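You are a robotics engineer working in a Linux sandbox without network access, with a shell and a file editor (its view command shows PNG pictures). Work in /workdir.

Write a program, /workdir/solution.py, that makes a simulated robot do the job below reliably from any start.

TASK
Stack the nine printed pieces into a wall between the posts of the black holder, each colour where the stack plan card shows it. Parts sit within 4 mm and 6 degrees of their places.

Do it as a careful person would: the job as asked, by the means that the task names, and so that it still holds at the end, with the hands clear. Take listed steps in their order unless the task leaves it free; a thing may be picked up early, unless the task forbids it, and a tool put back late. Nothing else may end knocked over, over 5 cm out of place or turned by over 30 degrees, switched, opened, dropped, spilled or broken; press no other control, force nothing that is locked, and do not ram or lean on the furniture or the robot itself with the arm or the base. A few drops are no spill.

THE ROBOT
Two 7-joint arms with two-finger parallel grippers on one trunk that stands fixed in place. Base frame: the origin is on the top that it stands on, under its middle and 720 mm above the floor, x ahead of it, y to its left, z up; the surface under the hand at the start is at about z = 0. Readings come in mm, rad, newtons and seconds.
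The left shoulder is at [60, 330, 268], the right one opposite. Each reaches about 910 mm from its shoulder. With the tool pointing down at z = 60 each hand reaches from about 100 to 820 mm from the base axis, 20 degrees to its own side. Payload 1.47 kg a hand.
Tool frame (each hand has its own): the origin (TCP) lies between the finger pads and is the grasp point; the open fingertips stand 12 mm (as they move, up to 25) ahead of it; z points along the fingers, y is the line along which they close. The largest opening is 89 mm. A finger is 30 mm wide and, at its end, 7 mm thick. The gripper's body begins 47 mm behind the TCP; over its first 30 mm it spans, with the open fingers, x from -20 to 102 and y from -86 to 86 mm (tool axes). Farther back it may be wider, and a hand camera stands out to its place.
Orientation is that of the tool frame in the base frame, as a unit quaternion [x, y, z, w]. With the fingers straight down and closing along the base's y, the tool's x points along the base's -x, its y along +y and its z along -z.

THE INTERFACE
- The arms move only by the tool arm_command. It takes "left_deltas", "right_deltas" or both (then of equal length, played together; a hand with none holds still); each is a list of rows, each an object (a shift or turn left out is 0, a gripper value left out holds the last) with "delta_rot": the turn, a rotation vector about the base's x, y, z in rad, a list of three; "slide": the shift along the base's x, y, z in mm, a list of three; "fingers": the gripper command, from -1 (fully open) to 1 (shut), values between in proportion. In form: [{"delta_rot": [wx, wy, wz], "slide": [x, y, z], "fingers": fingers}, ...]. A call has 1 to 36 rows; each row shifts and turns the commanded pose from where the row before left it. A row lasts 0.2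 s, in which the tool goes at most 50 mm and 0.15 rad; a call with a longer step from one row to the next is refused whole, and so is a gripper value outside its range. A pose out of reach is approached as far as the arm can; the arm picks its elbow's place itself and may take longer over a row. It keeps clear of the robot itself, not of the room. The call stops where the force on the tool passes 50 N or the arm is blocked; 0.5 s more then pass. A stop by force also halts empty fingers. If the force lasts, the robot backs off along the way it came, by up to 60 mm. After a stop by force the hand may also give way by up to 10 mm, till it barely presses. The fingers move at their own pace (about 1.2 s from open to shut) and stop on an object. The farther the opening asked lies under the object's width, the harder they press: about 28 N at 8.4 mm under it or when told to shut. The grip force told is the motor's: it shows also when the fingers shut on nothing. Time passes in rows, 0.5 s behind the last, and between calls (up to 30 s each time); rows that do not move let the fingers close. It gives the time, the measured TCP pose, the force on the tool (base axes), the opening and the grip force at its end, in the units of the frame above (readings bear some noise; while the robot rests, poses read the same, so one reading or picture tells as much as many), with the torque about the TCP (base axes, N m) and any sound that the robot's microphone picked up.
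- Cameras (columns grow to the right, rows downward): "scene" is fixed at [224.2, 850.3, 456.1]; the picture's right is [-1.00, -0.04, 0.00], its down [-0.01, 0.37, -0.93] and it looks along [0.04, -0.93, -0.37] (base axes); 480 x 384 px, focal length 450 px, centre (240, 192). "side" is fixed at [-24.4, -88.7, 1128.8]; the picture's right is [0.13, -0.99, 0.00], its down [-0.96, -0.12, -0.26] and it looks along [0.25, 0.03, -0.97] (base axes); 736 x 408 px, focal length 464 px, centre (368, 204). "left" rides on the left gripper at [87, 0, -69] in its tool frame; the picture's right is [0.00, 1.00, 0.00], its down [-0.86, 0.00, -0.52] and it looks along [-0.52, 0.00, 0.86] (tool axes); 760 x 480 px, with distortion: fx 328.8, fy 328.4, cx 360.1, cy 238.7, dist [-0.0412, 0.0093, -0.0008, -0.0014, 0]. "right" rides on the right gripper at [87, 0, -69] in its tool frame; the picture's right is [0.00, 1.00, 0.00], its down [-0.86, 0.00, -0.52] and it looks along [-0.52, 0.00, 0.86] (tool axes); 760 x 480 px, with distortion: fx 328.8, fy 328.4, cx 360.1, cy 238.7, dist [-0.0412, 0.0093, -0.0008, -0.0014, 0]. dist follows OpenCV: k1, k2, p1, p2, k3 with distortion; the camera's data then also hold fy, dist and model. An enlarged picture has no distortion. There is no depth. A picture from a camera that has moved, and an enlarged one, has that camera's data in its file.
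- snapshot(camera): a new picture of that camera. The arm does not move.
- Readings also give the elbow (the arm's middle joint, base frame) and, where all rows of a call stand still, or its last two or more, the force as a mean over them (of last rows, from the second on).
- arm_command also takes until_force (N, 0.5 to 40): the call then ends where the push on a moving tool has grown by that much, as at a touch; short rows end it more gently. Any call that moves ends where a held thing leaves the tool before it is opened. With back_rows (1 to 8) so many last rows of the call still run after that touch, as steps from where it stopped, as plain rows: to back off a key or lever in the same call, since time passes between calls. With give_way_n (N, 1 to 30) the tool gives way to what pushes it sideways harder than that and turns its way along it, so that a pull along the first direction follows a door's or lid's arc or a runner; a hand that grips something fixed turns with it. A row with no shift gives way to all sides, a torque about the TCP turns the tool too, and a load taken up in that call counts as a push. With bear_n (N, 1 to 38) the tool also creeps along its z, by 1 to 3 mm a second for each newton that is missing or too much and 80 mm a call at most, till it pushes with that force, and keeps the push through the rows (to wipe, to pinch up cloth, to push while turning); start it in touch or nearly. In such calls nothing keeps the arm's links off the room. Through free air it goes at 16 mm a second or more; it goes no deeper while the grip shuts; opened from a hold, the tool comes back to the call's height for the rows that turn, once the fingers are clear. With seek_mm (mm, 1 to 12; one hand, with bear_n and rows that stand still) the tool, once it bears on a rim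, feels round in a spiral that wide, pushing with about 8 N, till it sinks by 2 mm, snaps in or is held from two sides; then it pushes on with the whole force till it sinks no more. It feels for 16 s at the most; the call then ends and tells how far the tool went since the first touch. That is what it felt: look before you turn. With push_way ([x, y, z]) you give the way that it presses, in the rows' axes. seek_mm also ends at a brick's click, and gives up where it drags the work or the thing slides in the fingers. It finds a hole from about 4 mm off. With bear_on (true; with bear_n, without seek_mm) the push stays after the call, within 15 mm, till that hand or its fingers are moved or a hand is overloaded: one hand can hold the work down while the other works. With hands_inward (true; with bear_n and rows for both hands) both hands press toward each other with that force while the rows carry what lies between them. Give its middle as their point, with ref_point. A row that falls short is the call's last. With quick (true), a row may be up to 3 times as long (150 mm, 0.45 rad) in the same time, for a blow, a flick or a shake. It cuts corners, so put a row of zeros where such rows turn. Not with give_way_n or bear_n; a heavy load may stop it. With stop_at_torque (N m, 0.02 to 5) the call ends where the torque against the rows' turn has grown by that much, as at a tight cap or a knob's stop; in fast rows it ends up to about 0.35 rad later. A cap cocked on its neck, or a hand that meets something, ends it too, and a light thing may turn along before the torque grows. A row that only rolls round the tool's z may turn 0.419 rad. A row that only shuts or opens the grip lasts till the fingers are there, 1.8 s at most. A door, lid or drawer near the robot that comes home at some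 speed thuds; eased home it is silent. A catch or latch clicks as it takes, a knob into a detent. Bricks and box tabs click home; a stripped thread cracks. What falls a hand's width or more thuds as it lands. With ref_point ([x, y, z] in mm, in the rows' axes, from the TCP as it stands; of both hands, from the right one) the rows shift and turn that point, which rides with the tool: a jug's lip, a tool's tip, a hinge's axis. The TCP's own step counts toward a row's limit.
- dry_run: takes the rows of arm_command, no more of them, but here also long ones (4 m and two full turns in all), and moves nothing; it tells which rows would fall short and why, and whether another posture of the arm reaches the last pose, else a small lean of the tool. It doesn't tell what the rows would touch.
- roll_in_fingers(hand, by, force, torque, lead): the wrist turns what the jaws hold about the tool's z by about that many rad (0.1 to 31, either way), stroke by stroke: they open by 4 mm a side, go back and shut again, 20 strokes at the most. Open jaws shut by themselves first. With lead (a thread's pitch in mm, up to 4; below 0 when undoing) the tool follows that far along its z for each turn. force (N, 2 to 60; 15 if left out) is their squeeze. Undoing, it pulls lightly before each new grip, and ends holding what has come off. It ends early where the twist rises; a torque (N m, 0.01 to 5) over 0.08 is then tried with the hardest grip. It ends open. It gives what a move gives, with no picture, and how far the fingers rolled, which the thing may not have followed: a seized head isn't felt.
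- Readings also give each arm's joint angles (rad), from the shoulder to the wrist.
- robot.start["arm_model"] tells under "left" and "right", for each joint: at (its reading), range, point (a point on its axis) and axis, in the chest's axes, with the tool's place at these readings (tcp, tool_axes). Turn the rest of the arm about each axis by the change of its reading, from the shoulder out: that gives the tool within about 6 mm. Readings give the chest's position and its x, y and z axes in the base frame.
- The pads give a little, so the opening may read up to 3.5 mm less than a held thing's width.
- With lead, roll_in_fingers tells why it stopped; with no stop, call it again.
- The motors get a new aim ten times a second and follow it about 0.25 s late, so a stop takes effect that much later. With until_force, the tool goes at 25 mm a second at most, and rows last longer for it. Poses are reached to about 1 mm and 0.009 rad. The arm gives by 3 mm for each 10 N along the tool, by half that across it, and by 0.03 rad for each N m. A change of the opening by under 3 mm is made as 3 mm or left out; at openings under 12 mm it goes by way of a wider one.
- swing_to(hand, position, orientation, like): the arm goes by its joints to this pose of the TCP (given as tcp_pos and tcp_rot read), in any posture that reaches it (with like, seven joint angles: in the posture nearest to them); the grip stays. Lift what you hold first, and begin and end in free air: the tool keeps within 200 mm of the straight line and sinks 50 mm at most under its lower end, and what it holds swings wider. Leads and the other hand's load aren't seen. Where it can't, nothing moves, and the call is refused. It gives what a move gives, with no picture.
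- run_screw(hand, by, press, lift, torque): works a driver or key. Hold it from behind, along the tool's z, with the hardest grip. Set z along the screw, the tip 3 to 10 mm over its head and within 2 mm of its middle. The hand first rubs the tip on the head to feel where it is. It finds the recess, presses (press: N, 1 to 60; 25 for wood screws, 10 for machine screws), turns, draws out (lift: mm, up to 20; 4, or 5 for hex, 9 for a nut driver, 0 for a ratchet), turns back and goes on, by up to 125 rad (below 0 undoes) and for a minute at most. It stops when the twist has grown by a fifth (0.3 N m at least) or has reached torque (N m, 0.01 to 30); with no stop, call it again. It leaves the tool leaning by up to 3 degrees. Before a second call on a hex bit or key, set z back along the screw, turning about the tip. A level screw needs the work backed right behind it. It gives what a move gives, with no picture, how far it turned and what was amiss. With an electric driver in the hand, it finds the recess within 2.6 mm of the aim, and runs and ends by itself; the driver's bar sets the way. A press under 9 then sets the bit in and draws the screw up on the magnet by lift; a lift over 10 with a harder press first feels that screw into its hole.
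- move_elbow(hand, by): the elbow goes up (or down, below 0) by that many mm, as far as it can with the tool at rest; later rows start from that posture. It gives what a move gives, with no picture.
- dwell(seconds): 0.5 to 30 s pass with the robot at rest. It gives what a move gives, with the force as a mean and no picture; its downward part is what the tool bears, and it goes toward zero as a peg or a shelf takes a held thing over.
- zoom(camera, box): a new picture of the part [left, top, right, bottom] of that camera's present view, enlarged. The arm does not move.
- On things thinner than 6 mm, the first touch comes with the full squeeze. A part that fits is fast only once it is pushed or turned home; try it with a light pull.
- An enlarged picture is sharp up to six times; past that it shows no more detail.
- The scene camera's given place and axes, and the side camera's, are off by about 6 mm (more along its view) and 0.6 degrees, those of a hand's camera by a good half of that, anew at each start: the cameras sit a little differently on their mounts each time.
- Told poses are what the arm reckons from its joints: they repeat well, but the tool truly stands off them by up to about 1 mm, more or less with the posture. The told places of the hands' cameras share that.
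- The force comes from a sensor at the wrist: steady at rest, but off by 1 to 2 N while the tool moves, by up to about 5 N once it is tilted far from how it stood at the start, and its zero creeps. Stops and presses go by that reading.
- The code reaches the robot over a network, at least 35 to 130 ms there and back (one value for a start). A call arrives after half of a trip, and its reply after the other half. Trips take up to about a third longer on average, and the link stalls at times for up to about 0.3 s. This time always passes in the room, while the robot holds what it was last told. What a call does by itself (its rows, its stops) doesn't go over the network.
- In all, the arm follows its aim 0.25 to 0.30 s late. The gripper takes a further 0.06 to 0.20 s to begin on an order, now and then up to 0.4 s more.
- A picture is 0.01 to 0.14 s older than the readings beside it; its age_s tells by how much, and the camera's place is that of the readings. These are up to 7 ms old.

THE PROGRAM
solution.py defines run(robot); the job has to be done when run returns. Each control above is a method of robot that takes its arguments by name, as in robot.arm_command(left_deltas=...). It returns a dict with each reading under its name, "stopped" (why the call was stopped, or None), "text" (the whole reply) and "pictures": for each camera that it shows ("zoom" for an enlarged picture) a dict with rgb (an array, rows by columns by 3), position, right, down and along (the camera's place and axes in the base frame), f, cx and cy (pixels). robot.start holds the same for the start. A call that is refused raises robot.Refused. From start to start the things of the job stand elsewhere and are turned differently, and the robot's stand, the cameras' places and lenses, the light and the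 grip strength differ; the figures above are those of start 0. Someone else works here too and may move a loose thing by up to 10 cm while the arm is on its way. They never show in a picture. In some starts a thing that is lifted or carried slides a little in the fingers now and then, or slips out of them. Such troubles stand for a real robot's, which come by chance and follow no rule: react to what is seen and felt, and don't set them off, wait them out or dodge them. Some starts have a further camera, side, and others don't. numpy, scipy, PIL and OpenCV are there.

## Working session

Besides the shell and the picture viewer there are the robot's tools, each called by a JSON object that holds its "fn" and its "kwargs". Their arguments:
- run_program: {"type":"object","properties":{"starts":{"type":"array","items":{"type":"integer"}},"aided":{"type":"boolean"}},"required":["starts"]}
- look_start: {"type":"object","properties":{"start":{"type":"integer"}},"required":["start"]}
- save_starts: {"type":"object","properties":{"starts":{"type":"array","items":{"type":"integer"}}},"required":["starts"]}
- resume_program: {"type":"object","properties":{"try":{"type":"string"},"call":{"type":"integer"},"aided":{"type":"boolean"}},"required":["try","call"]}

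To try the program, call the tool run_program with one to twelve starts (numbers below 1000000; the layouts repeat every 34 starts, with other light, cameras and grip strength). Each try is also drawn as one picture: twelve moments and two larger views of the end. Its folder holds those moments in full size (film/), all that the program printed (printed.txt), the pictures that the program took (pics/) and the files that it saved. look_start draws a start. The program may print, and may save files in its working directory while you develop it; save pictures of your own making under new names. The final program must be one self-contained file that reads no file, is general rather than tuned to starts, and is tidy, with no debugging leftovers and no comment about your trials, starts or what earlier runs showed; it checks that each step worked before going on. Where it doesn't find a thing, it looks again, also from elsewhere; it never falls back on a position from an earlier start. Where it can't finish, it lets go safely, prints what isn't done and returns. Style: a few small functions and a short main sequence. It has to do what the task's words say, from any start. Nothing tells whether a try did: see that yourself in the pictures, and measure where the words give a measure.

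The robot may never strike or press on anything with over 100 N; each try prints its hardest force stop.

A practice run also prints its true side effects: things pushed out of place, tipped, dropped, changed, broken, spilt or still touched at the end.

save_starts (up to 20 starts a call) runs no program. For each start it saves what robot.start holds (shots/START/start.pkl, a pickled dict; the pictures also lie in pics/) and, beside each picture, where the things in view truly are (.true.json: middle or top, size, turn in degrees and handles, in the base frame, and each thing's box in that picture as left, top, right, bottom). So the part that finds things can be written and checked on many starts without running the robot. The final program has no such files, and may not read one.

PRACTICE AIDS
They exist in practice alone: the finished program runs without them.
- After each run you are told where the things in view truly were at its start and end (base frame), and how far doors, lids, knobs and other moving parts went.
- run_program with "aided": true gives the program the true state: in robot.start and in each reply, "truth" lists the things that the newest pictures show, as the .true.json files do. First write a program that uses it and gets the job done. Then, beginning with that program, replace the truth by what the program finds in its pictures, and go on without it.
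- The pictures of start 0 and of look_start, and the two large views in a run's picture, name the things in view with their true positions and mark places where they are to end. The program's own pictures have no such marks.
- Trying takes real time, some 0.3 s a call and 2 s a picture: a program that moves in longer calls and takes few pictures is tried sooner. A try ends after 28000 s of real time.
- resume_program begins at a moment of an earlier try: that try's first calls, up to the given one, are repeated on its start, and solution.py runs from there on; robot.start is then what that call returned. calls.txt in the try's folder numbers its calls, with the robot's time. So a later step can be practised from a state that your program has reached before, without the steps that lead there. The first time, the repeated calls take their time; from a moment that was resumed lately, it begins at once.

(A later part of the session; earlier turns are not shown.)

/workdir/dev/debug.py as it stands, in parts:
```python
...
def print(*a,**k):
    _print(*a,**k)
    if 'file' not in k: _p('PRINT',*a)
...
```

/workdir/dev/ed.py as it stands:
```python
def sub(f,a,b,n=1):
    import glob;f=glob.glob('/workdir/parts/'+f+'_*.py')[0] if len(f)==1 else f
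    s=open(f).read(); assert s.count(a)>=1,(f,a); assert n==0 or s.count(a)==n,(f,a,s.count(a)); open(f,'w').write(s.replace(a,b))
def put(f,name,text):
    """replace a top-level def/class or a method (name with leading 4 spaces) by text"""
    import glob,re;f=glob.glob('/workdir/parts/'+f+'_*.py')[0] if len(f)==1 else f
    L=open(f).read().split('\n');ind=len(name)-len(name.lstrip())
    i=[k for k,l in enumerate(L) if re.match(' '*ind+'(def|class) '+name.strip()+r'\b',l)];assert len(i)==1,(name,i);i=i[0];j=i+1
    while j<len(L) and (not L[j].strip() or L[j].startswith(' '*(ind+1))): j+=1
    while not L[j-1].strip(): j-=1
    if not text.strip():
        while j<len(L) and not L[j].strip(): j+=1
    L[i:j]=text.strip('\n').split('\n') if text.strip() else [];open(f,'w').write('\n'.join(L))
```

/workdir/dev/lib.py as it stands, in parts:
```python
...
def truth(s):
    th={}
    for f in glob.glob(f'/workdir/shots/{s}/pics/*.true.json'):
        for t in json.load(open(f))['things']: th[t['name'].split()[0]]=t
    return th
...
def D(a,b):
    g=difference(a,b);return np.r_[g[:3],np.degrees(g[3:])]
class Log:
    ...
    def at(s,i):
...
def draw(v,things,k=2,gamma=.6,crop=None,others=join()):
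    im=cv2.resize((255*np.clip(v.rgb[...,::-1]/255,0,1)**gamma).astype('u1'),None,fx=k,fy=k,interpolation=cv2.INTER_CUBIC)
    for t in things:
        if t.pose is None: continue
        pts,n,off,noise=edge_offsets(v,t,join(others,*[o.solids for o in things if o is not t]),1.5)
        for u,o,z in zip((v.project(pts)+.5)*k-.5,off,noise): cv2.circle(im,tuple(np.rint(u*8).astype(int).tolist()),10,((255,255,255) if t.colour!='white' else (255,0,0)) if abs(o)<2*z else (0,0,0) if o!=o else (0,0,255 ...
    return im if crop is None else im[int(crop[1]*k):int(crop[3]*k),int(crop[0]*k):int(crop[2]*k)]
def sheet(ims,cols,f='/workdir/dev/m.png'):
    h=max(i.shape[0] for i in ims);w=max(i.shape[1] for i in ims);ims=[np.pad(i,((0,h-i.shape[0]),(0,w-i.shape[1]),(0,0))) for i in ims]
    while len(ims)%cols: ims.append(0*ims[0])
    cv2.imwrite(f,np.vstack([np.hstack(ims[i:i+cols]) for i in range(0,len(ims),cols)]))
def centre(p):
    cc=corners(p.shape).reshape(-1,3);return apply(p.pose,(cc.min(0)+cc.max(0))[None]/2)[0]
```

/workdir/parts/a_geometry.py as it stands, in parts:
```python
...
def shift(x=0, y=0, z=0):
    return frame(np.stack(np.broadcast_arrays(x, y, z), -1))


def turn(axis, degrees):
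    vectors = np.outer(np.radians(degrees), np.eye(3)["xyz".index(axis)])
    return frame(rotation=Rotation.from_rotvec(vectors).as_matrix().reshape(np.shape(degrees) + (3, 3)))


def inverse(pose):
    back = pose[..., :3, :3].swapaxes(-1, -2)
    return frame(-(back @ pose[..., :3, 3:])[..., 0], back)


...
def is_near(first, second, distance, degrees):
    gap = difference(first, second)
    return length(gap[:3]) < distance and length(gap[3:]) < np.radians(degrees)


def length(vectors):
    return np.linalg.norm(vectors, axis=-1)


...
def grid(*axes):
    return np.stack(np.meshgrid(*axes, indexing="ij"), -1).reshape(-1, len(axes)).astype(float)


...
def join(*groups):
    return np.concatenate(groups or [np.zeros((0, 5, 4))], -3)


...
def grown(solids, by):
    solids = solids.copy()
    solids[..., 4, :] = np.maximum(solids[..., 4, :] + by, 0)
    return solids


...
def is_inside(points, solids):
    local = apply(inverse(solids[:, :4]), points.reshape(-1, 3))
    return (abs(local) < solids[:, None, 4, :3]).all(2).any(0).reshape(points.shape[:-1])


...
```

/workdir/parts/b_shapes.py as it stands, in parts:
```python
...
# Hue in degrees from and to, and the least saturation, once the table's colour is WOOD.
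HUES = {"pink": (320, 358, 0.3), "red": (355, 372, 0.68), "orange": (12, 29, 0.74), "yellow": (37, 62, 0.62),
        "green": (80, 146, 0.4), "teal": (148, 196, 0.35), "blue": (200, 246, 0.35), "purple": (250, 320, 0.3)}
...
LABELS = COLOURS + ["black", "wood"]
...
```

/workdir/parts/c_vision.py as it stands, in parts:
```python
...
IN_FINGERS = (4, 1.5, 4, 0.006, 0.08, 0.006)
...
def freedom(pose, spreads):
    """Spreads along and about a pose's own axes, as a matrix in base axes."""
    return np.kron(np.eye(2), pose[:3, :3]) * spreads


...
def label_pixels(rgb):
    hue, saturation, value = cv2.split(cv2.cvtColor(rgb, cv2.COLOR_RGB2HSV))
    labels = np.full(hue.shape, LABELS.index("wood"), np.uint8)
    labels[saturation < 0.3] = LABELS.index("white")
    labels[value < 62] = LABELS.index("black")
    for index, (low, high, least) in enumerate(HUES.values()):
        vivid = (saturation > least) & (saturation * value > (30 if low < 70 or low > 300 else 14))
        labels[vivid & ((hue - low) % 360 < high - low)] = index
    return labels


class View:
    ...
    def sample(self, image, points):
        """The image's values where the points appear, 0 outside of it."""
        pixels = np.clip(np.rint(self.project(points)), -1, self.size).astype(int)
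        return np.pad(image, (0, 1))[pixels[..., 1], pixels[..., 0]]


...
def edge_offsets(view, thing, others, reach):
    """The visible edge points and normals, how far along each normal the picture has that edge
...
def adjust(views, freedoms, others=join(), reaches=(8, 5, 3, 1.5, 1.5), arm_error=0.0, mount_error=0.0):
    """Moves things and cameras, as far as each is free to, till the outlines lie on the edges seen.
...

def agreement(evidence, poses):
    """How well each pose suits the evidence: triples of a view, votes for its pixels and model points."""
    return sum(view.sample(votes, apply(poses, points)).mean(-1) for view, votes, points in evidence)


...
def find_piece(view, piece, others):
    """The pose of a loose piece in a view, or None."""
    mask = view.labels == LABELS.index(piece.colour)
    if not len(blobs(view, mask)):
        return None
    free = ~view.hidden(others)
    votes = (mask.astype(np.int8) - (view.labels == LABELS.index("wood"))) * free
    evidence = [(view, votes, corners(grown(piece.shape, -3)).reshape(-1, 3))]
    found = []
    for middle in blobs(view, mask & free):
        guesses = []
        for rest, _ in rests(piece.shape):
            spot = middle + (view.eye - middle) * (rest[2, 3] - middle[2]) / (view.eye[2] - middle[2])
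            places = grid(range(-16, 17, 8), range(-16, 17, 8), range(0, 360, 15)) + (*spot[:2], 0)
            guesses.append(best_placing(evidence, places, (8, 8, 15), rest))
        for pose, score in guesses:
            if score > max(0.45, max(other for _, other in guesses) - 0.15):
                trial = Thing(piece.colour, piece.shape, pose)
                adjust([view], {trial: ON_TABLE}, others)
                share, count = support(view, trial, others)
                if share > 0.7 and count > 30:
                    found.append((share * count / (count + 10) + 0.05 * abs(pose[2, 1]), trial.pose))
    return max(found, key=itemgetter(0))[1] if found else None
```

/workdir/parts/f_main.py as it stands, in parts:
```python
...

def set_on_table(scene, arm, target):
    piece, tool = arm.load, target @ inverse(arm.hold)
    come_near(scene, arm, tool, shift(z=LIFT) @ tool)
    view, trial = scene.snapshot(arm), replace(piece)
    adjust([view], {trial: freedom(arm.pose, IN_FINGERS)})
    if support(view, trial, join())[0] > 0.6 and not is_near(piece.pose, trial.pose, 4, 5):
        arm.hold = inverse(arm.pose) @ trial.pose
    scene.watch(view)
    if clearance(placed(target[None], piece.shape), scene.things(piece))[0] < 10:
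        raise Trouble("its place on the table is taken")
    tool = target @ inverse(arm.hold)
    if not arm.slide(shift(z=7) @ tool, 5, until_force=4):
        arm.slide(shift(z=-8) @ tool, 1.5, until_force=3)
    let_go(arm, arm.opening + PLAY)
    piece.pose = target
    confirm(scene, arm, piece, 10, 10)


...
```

View /workdir/dev/m.png

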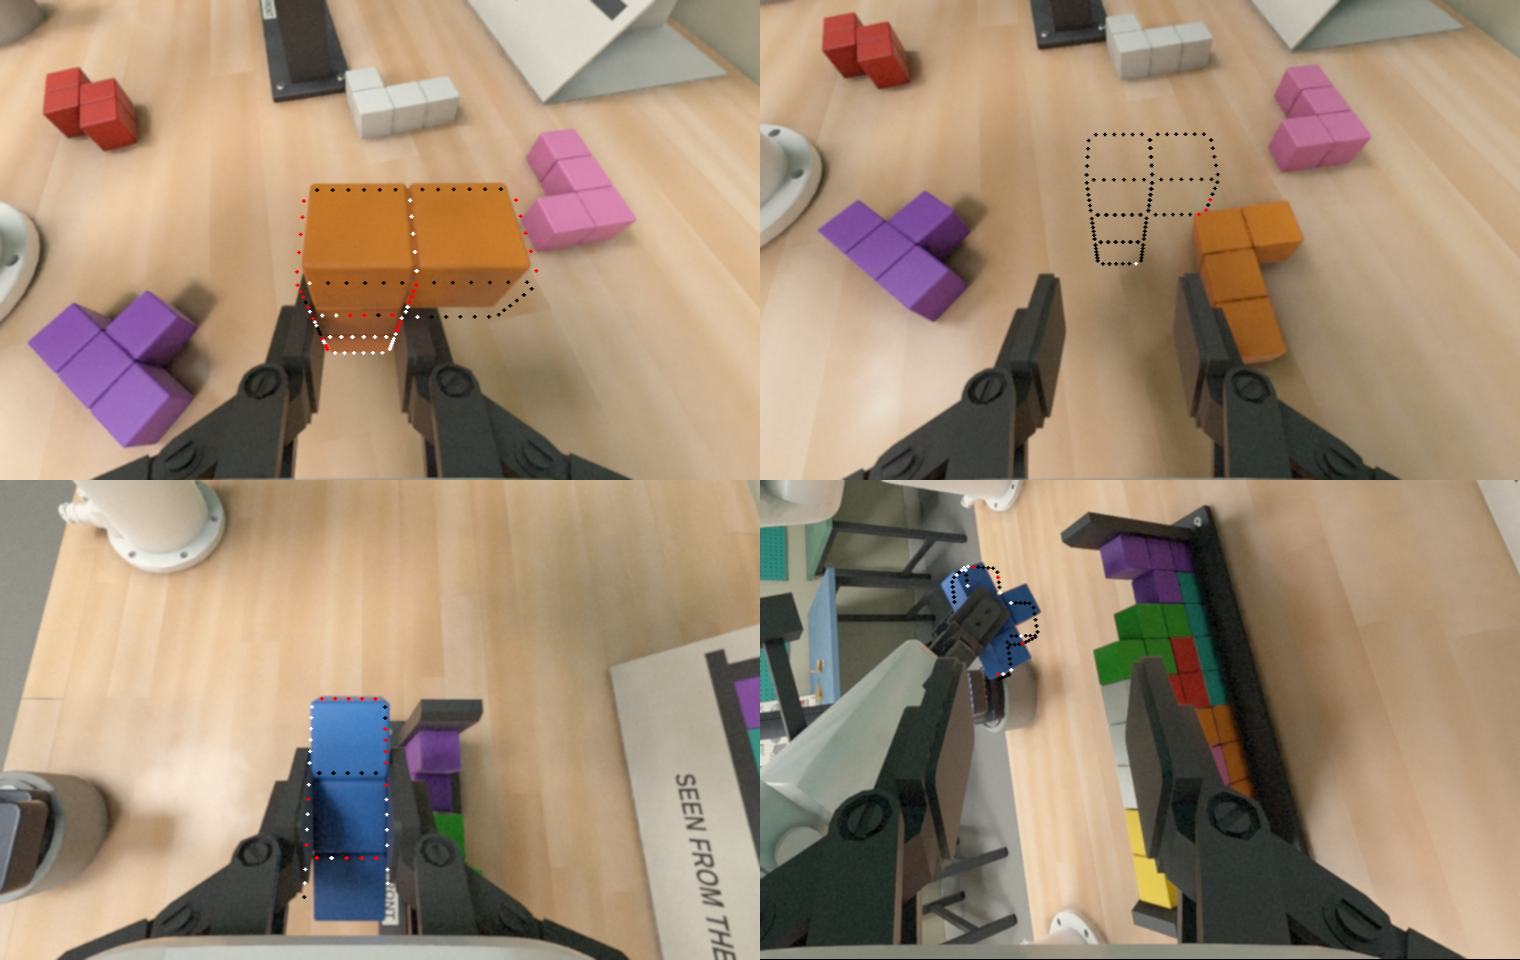

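```bash
cd /workdir/dev && python - <<'EOF'
from ed import *
put('c','support','''
def support(views, thing, others):
    """How well, from 0 to 1, the views bear out a thing's visible edge points, and how many these are."""
    matches, own = [], []
    for view in views:
        points, normals, offsets, noise = edge_offsets(view, thing, others, 1.5)
        inner = np.array(LABELS)[view.sample(view.labels, points - 3 * normals)]
        own.extend((inner == thing.colour) | (inner == "wood") & (thing.colour == "white"))     # white takes on its tint
        matches.extend(np.nan_to_num(1 / (1 + (offsets / noise / 2) ** 4)))
    return min(sum(matches), 6 * sum(own)) / max(len(own), 1), len(own)
''')
sub('c','''def agreement(evidence, poses):''','''def best_fit(views, thing, guesses, free, others=join()):
    """Fits a thing from one guessed pose after another, the likeliest first; returns the best support and pose."""
    best = 0, None
    for pose in guesses:
        trial = replace(thing, pose=pose)
        adjust(views, {trial: free}, others)
        share, count = support(views, trial, others)
        if count > 20 and share > best[0] + 0.03:
            best = share, trial.pose
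        if best[0] > 0.93:
            break
    return best


def agreement(evidence, poses):''')
sub('c','support(view, trial, others)','support([view], trial, others)')
sub('e','support(view, trial, others)','support([view], trial, others)',2)
EOF
cat > t10.py <<'EOF'
from lib import *
import lib
SL=grid((0,-7,7),(0,7,-7),(0,-12,12,-24,24));SL=SL[np.argsort(length(SL/(7,7,12)),kind='stable')]
SLIPS=shift(SL[:,0],0,SL[:,1])@turn('y',SL[:,2])
rng=np.random.default_rng(1);R=[]
for st in sys.argv[2:]:
  g=Log(sys.argv[1],st)
  for i,e in enumerate(g.L):
    if e['where']!='set_on_table': continue
    v=g.at(i);p=g.piece;arm=g.arm;fr=freedom(arm.pose,IN_FINGERS)
    if p.colour not in g.truth: continue
    t=time.time();s0,p0=best_fit([v],p,[p.pose],fr);s1,p1=best_fit([v],p,arm.pose@SLIPS@arm.hold,fr);t=time.time()-t
    x,z,a=rng.uniform(-1,1,3)*(8,8,24)
    s2,p2=best_fit([v],p,arm.pose@SLIPS@shift(x,0,z)@turn('y',a)@arm.hold,fr)
    def f(T): return np.r_[((centre(replace(p,pose=T))-g.truth[p.colour]['centre'])@arm.pose[:3,:3])[::2],D(arm.hold,inverse(arm.pose)@T)[4]]
    print(st,i,p.colour[:4],'%.1fs'%t,'%.2f'%s0,f(p0),'%.2f'%s1,f(p1),'%.2f'%s2,f(p2),'BAD' if not is_near(p1,p2,2.5,3) else '',flush=True)
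EOF
(python t10.py 11 0 6 2 > /tmp/a.txt & python t10.py 11 7 8 9 > /tmp/b.txt; wait); cat /tmp/a.txt /tmp/b.txt
```

```text
0 12 teal 0.1s 0.89 [ 0.4 -0.5 -1.1] 0.93 [-1.4  1.6  1. ] 0.93 [-1.   1.2  0.4] 
0 15 teal 1.2s 0.86 [ 1.7  0.6 -2.1] 0.86 [ 1.7  0.6 -2.1] 0.85 [ 2.2 -0.1 -2.9] 
0 25 oran 0.1s 0.96 [ 0.3  0.1 -0.1] 0.96 [ 0.3  0.1 -0.1] 0.96 [ 0.4  0.  -0. ] 
0 28 oran 0.1s 0.96 [ 0.8  0.8 -0.1] 0.96 [ 0.8  0.8 -0.1] 0.96 [ 0.8  0.8 -0.1] 
0 31 oran 1.4s 0.85 [ 1.4 -1.   1.9] 0.90 [ 0.6 -0.1  1.7] 0.88 [0.4 0.2 1.4] 
0 41 red 0.1s 0.95 [-0.1  1.7  2.3] 0.95 [-0.1  1.7  2.3] 0.98 [-0.   0.8 -0.3] 
0 51 pink 1.3s 0.93 [ 0.2 -0.4 -2.9] 0.93 [ 0.2 -0.4 -2.9] 0.95 [-1.9  3.7  3.7] BAD
0 54 pink 0.0s 1.00 [-0.2  1.2 -0.4] 1.00 [-0.2  1.2 -0.4] 0.95 [-0.3  1.2  1.2] 
0 66 whit 1.4s 0.91 [-0.1  0.6 -2.3] 0.91 [-0.1  0.6 -2.3] 0.90 [-0.1  0.5 -2.5] 
6 14 teal 0.1s 0.95 [ 0.4 -1.4 -1.1] 0.95 [ 0.4 -1.4 -1.1] 0.95 [ 0.5 -1.4 -0.8] 
6 17 teal 1.5s 0.90 [ 0.1 -0.3 -1.1] 0.90 [ 0.1 -0.3 -1.1] 0.90 [ 0.3 -0.7 -1.8] 
6 27 oran 1.8s 0.89 [ 0.2  0.1 -3.2] 0.89 [ 0.2  0.1 -3.2] 0.89 [ 0.2  0.2 -3.2] 
6 30 oran 1.6s 0.91 [-0.1  0.5 -0. ] 0.91 [-0.1  0.5 -0. ] 0.90 [-0.4  0.8 -0.1] 
6 40 red 1.6s 0.93 [ 0.3 -0.1  0.2] 0.93 [ 0.3 -0.1  0.2] 0.92 [0.2 0.1 0. ] 
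6 43 red 0.1s 0.95 [-0.8  1.4  0.2] 0.95 [-0.8  1.4  0.2] 0.96 [-0.7  1.3  0.1] 
6 53 pink 1.7s 0.90 [ 0.1  0.7 -0.3] 0.90 [ 0.1  0.7 -0.3] 0.90 [ 0.1  0.7 -0.3] 
6 56 pink 0.0s 0.94 [ 0.1 -0.   0.6] 0.94 [ 0.1 -0.   0.6] 0.93 [0.8 0.9 2.4] 
6 66 whit 1.8s 0.89 [0.2 0.7 0.1] 0.89 [0.2 0.7 0.1] 0.90 [0.2 0.7 0.2] 
6 76 gree 0.1s 0.96 [ 0.7 -0.4 -3.8] 0.96 [ 0.7 -0.4 -3.8] 0.96 [ 0.7 -0.4 -3.8] 
6 86 yell 1.7s 0.87 [-0.1 -0.7 -0. ] 0.87 [-0.1 -0.7 -0. ] 0.87 [-0.1 -0.7 -0. ] 
6 96 purp 1.6s 0.90 [-0.1  0.4  0.2] 0.90 [-0.1  0.4  0.2] 0.90 [-0.2  0.5  0.2] 
6 106 blue 1.6s 0.91 [-0.6  0.6 -0.7] 0.91 [-0.6  0.6 -0.7] 0.91 [-0.8  0.6 -1.4] 
6 119 blue 0.8s 0.89 [-3.2 -0.4  7.3] 0.94 [-0.7  0.2 12.4] 0.93 [-0.6 -0.1 12.5] 
2 9 teal 0.1s 0.98 [ 1.5 -1.1 -1.3] 0.98 [ 1.5 -1.1 -1.3] 0.96 [ 2.1 -1.9 -2.1] 
2 19 oran 0.1s 0.96 [-0.9  0.5  0.1] 0.96 [-0.9  0.5  0.1] 0.96 [-0.8  0.5  0.1] 
2 22 oran 1.8s 0.92 [-0.6  0.7  0.8] 0.92 [-0.6  0.7  0.8] 0.94 [-0.5  0.4 -0.1] 
2 32 red 0.1s 0.96 [ 1.1 -0.3  0.1] 0.96 [ 1.1 -0.3  0.1] 0.96 [ 1.2 -0.4  0.1] 
2 42 pink 1.8s 0.91 [-0.1  1.2 -0.1] 0.91 [-0.1  1.2 -0.1] 0.91 [-0.2  1.3 -0.2] 
2 45 pink 0.1s 0.95 [ 0.1  1.8 -0. ] 0.95 [ 0.1  1.8 -0. ] 0.97 [0.2 1.7 0. ] 
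2 55 whit 1.7s 0.92 [-0.9  1.  -0.2] 0.92 [-0.9  1.  -0.2] 0.92 [-1.   1.2  0.2] 
2 65 gree 0.1s 0.95 [-1.3 -0.6 -0.2] 0.95 [-1.3 -0.6 -0.2] 0.95 [-1.3 -0.7 -0.3] 
2 75 yell 0.1s 0.94 [0.8 0.8 0.5] 0.94 [0.8 0.8 0.5] 0.95 [0.7 0.8 0.4] 
2 78 yell 1.8s 0.91 [0.8 0.2 0.1] 0.91 [0.8 0.2 0.1] 0.91 [0.8 0.2 0.1] 
2 88 purp 1.8s 0.89 [0.7 0.7 0.1] 0.89 [0.7 0.7 0.1] 0.87 [0.7 0.8 0. ] 
2 98 blue 0.1s 0.97 [-1.5 -0.1 -0.4] 0.97 [-1.5 -0.1 -0.4] 0.97 [-1.5 -0.  -0.4] 
7 9 teal 1.2s 0.93 [-1.2  1.3  0.3] 0.93 [-1.2  1.3  0.3] 0.95 [-1.3  1.5  0.4] 
7 12 teal 1.2s 0.84 [-0.7  0.3  0.4] 0.84 [-0.7  0.3  0.4] 0.84 [-0.9  0.7  0.9] 
7 22 oran 0.1s 0.98 [-1.3 -0.8 -1.5] 0.98 [-1.3 -0.8 -1.5] 0.97 [-1.3 -0.8 -1.4] 
7 25 oran 1.5s 0.85 [-0.1 -0.4  0.8] 0.85 [-0.1 -0.4  0.8] 0.85 [-0.2 -0.3  0.8] 
7 35 red 0.2s 0.84 [-1.7  2.8  6.9] 0.93 [-1.4  0.9  0.2] 0.92 [-1.4  0.8 -0.6] 
7 45 pink 1.8s 0.92 [-0.1  0.9 -3.9] 0.92 [-0.1  0.9 -3.9] 0.90 [-0.4  1.1 -3.3] 
7 48 pink 0.0s 0.98 [-0.8  0.1 -0.6] 0.98 [-0.8  0.1 -0.6] 1.00 [-1.1 -0.1 -1. ] 
7 58 whit 0.1s 0.96 [-0.5  0.5 -0.2] 0.96 [-0.5  0.5 -0.2] 0.95 [-0.5  0.5 -0.1] 
7 61 whit 1.7s 0.89 [-1.   0.6  0.2] 0.89 [-1.   0.6  0.2] 0.89 [-0.7  0.3 -0.6] 
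7 71 gree 0.1s 0.93 [-1.7 -0.5 -3.7] 0.93 [-1.7 -0.5 -3.7] 0.92 [-1.5 -0.5 -2.2] Traceback (most recent call last):
  File "/workdir/dev/t10.py", line 16, in <module>
    print(st,i,p.colour[:4],'%.1fs'%t,'%.2f'%s0,f(p0),'%.2f'%s1,f(p1),'%.2f'%s2,f(p2),'BAD' if not is_near(p1,p2,2.5,3) else '',flush=True)
                                                ~^^^^
  File "/workdir/dev/t10.py", line 15, in f
    def f(T): return np.r_[((centre(replace(p,pose=T))-g.truth[p.colour]['centre'])@arm.pose[:3,:3])[::2],D(arm.hold,inverse(arm.pose)@T)[4]]
                             ~~~~~~^^^^^^^^^^^^^^^^^^^
  File "/workdir/dev/lib.py", line 61, in centre
    cc=corners(p.shape).reshape(-1,3);return apply(p.pose,(cc.min(0)+cc.max(0))[None]/2)[0]
                                             ~~~~~^^^^^^^^^^^^^^^^^^^^^^^^^^^^^^^^^^^^^^
  File "/tmp/sol_3382.py", line 57, in apply
    return points @ pose[..., :3, :3].swapaxes(-1, -2) + pose[..., None, :3, 3]
                    ~~~~^^^^^^^^^^^^^
TypeError: 'NoneType' object is not subscriptable
```

```bash
cd /workdir/dev; cat > t.py <<'EOF'
from lib import *
ims=[]
for st,idx in((0,(51,15)),(6,(76,27)),(7,(45,81))):
  g=Log(11,st)
  for i in idx:
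    v=g.at(i);p=g.piece;adjust([v],{p:freedom(g.arm.pose,IN_FINGERS)});ims.append(draw(v,[p],1.6,crop=(200,60,520,480)));print(support([v],p,join()))
sheet(ims,3)
EOF
python t.py
```

```text
(np.float64(0.9296960081784909), 59)
(np.float64(0.8634763627480809), 75)
(np.float64(0.9607593386333647), 108)
(np.float64(0.8901872131583346), 128)
(np.float64(0.9240438824972041), 116)
(np.float64(0.0), 96)
```

View /workdir/dev/m.png

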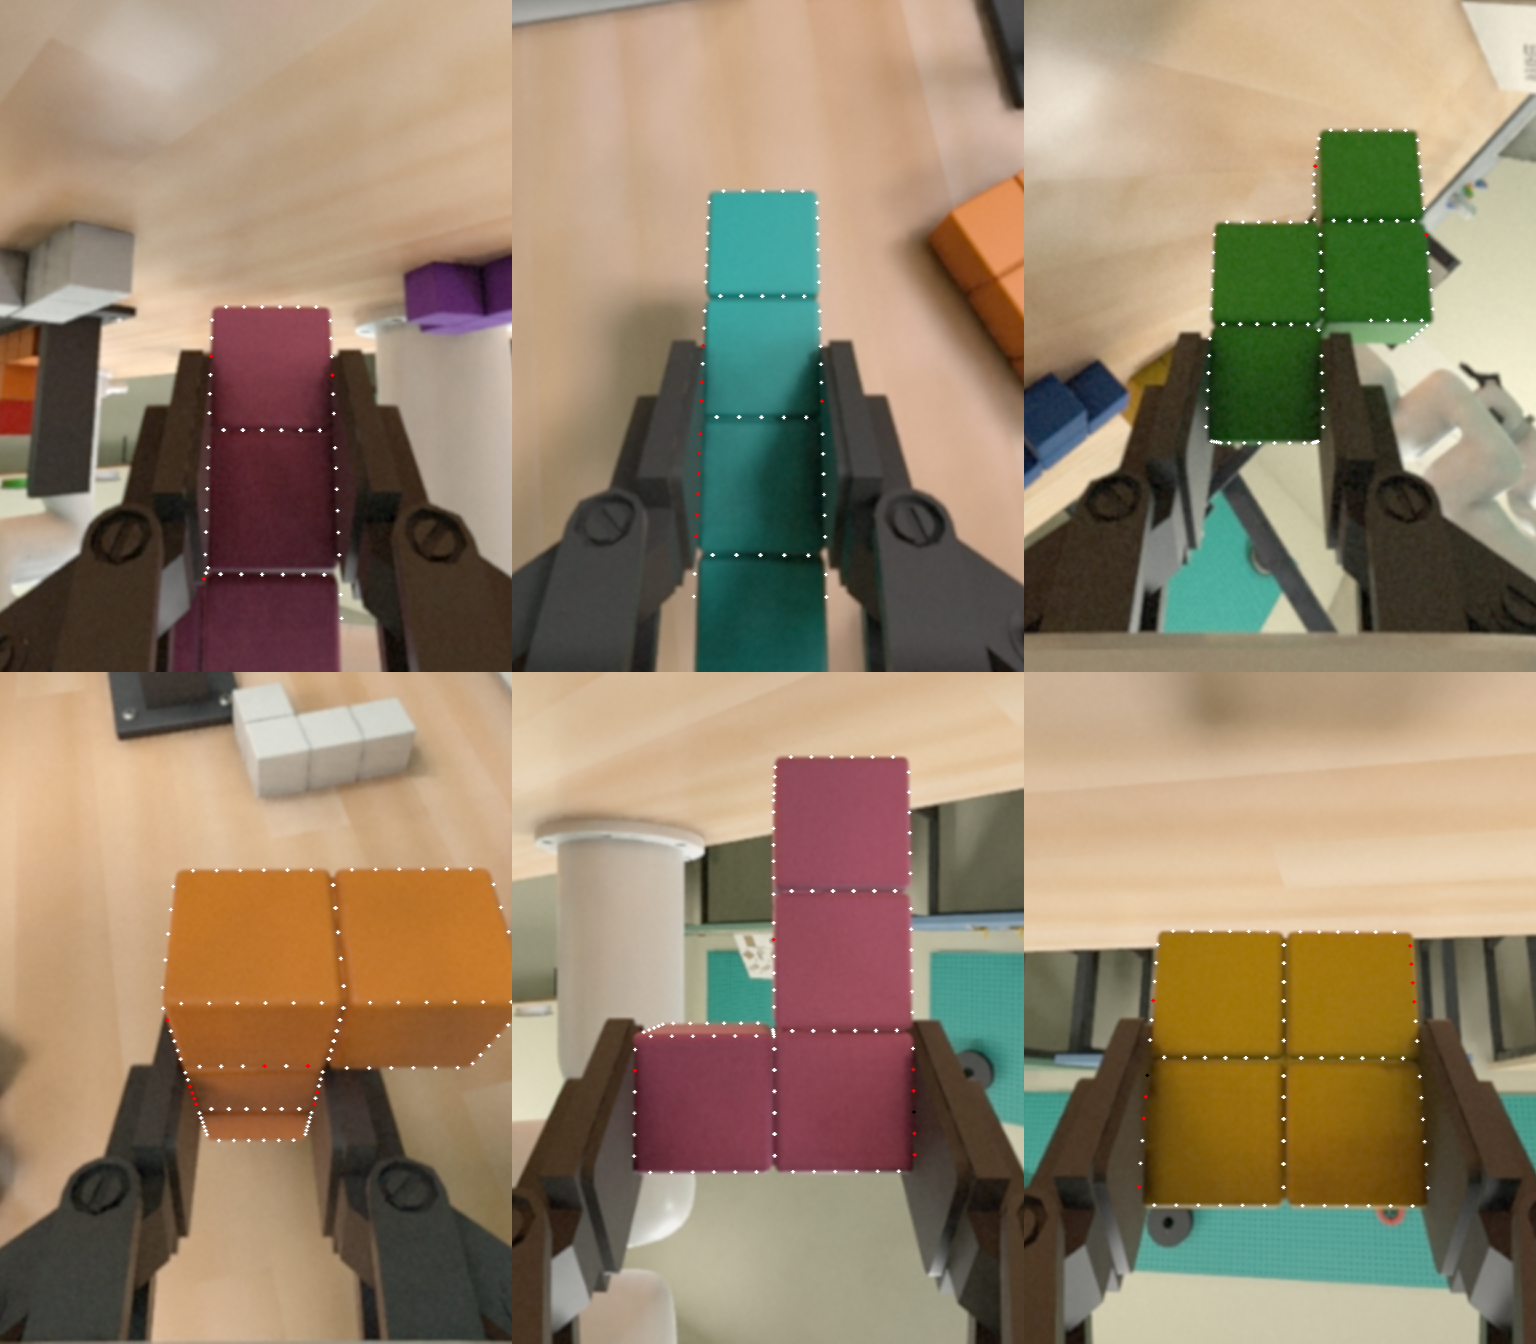

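```bash
cd /workdir/dev && python - <<'EOF'
from ed import *
sub('b','''"orange": (12, 29, 0.74), "yellow": (37, 62, 0.62)''','''"orange": (12, 29, 0.72), "yellow": (29, 62, 0.62)''')
sub('c','''    for index, (low, high, least) in enumerate(HUES.values()):
        vivid = (saturation > least) & (saturation * value > (30 if low < 70 or low > 300 else 14))
''','''    woody = (abs(hue - 30) < 7) & (saturation < 0.76)
    for index, (low, high, least) in enumerate(HUES.values()):
        vivid = (saturation > least) & (saturation * value > (30 if low < 70 or low > 300 else 14)) & ~woody
''')
EOF
cat > t11.py <<'EOF'
from lib import *
import lib
_eo=edge_offsets;SKIP=0;GR=0
def eo(view,thing,others,reach):
    p,n,o,z=_eo(view,thing,others,reach)
    if len(p): z=z+GR*(z>.45)+SKIP*is_inside(p+6*n,grown(view.blockers,1))
    return p,n,o,z
lib.edge_offsets=eo;R=[]
for st in '0 2 6 7 8 9 10'.split():
  g=Log(11,st)
  for i,e in enumerate(g.L):
    if e['where']!='set_on_table' or (st,i)==('6',119): continue
    v=g.at(i);p=g.piece;arm=g.arm;r=[]
    for SKIP,GR,pr in((0,0,.08),(1,0,.08),(1,.4,.08),(0,0,.01),(1,0,.01),(1,0,.02)):
        t=replace(p);adjust([v],{t:freedom(arm.pose,(4,1.5,4,.006,pr,.006))})
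        r.append([length((centre(t)-g.truth[p.colour]['centre'])),abs(D(arm.hold,inverse(arm.pose)@t.pose)[4])])
    R.append(r)
np.set_printoptions(precision=2);print(np.percentile(R,[50,80,95,100],axis=0).transpose(2,1,0))
EOF
python t11.py
```

```text
[[[ 1.36  1.93  2.63  3.3 ]
  [ 1.3   1.84  2.21  2.76]
  [ 1.36  1.78  2.24  2.67]
  [ 1.33  1.82  2.2   3.16]
  [ 1.32  1.84  2.22  2.58]
  [ 1.33  1.81  2.29  2.65]]

 [[ 0.42  1.46  3.85 10.1 ]
  [ 0.55  1.34  3.49  4.08]
  [ 0.31  1.2   3.27  4.34]
  [ 0.16  0.41  0.86  2.82]
  [ 0.19  0.43  0.82  2.83]
  [ 0.35  0.88  1.81  3.49]]]
```

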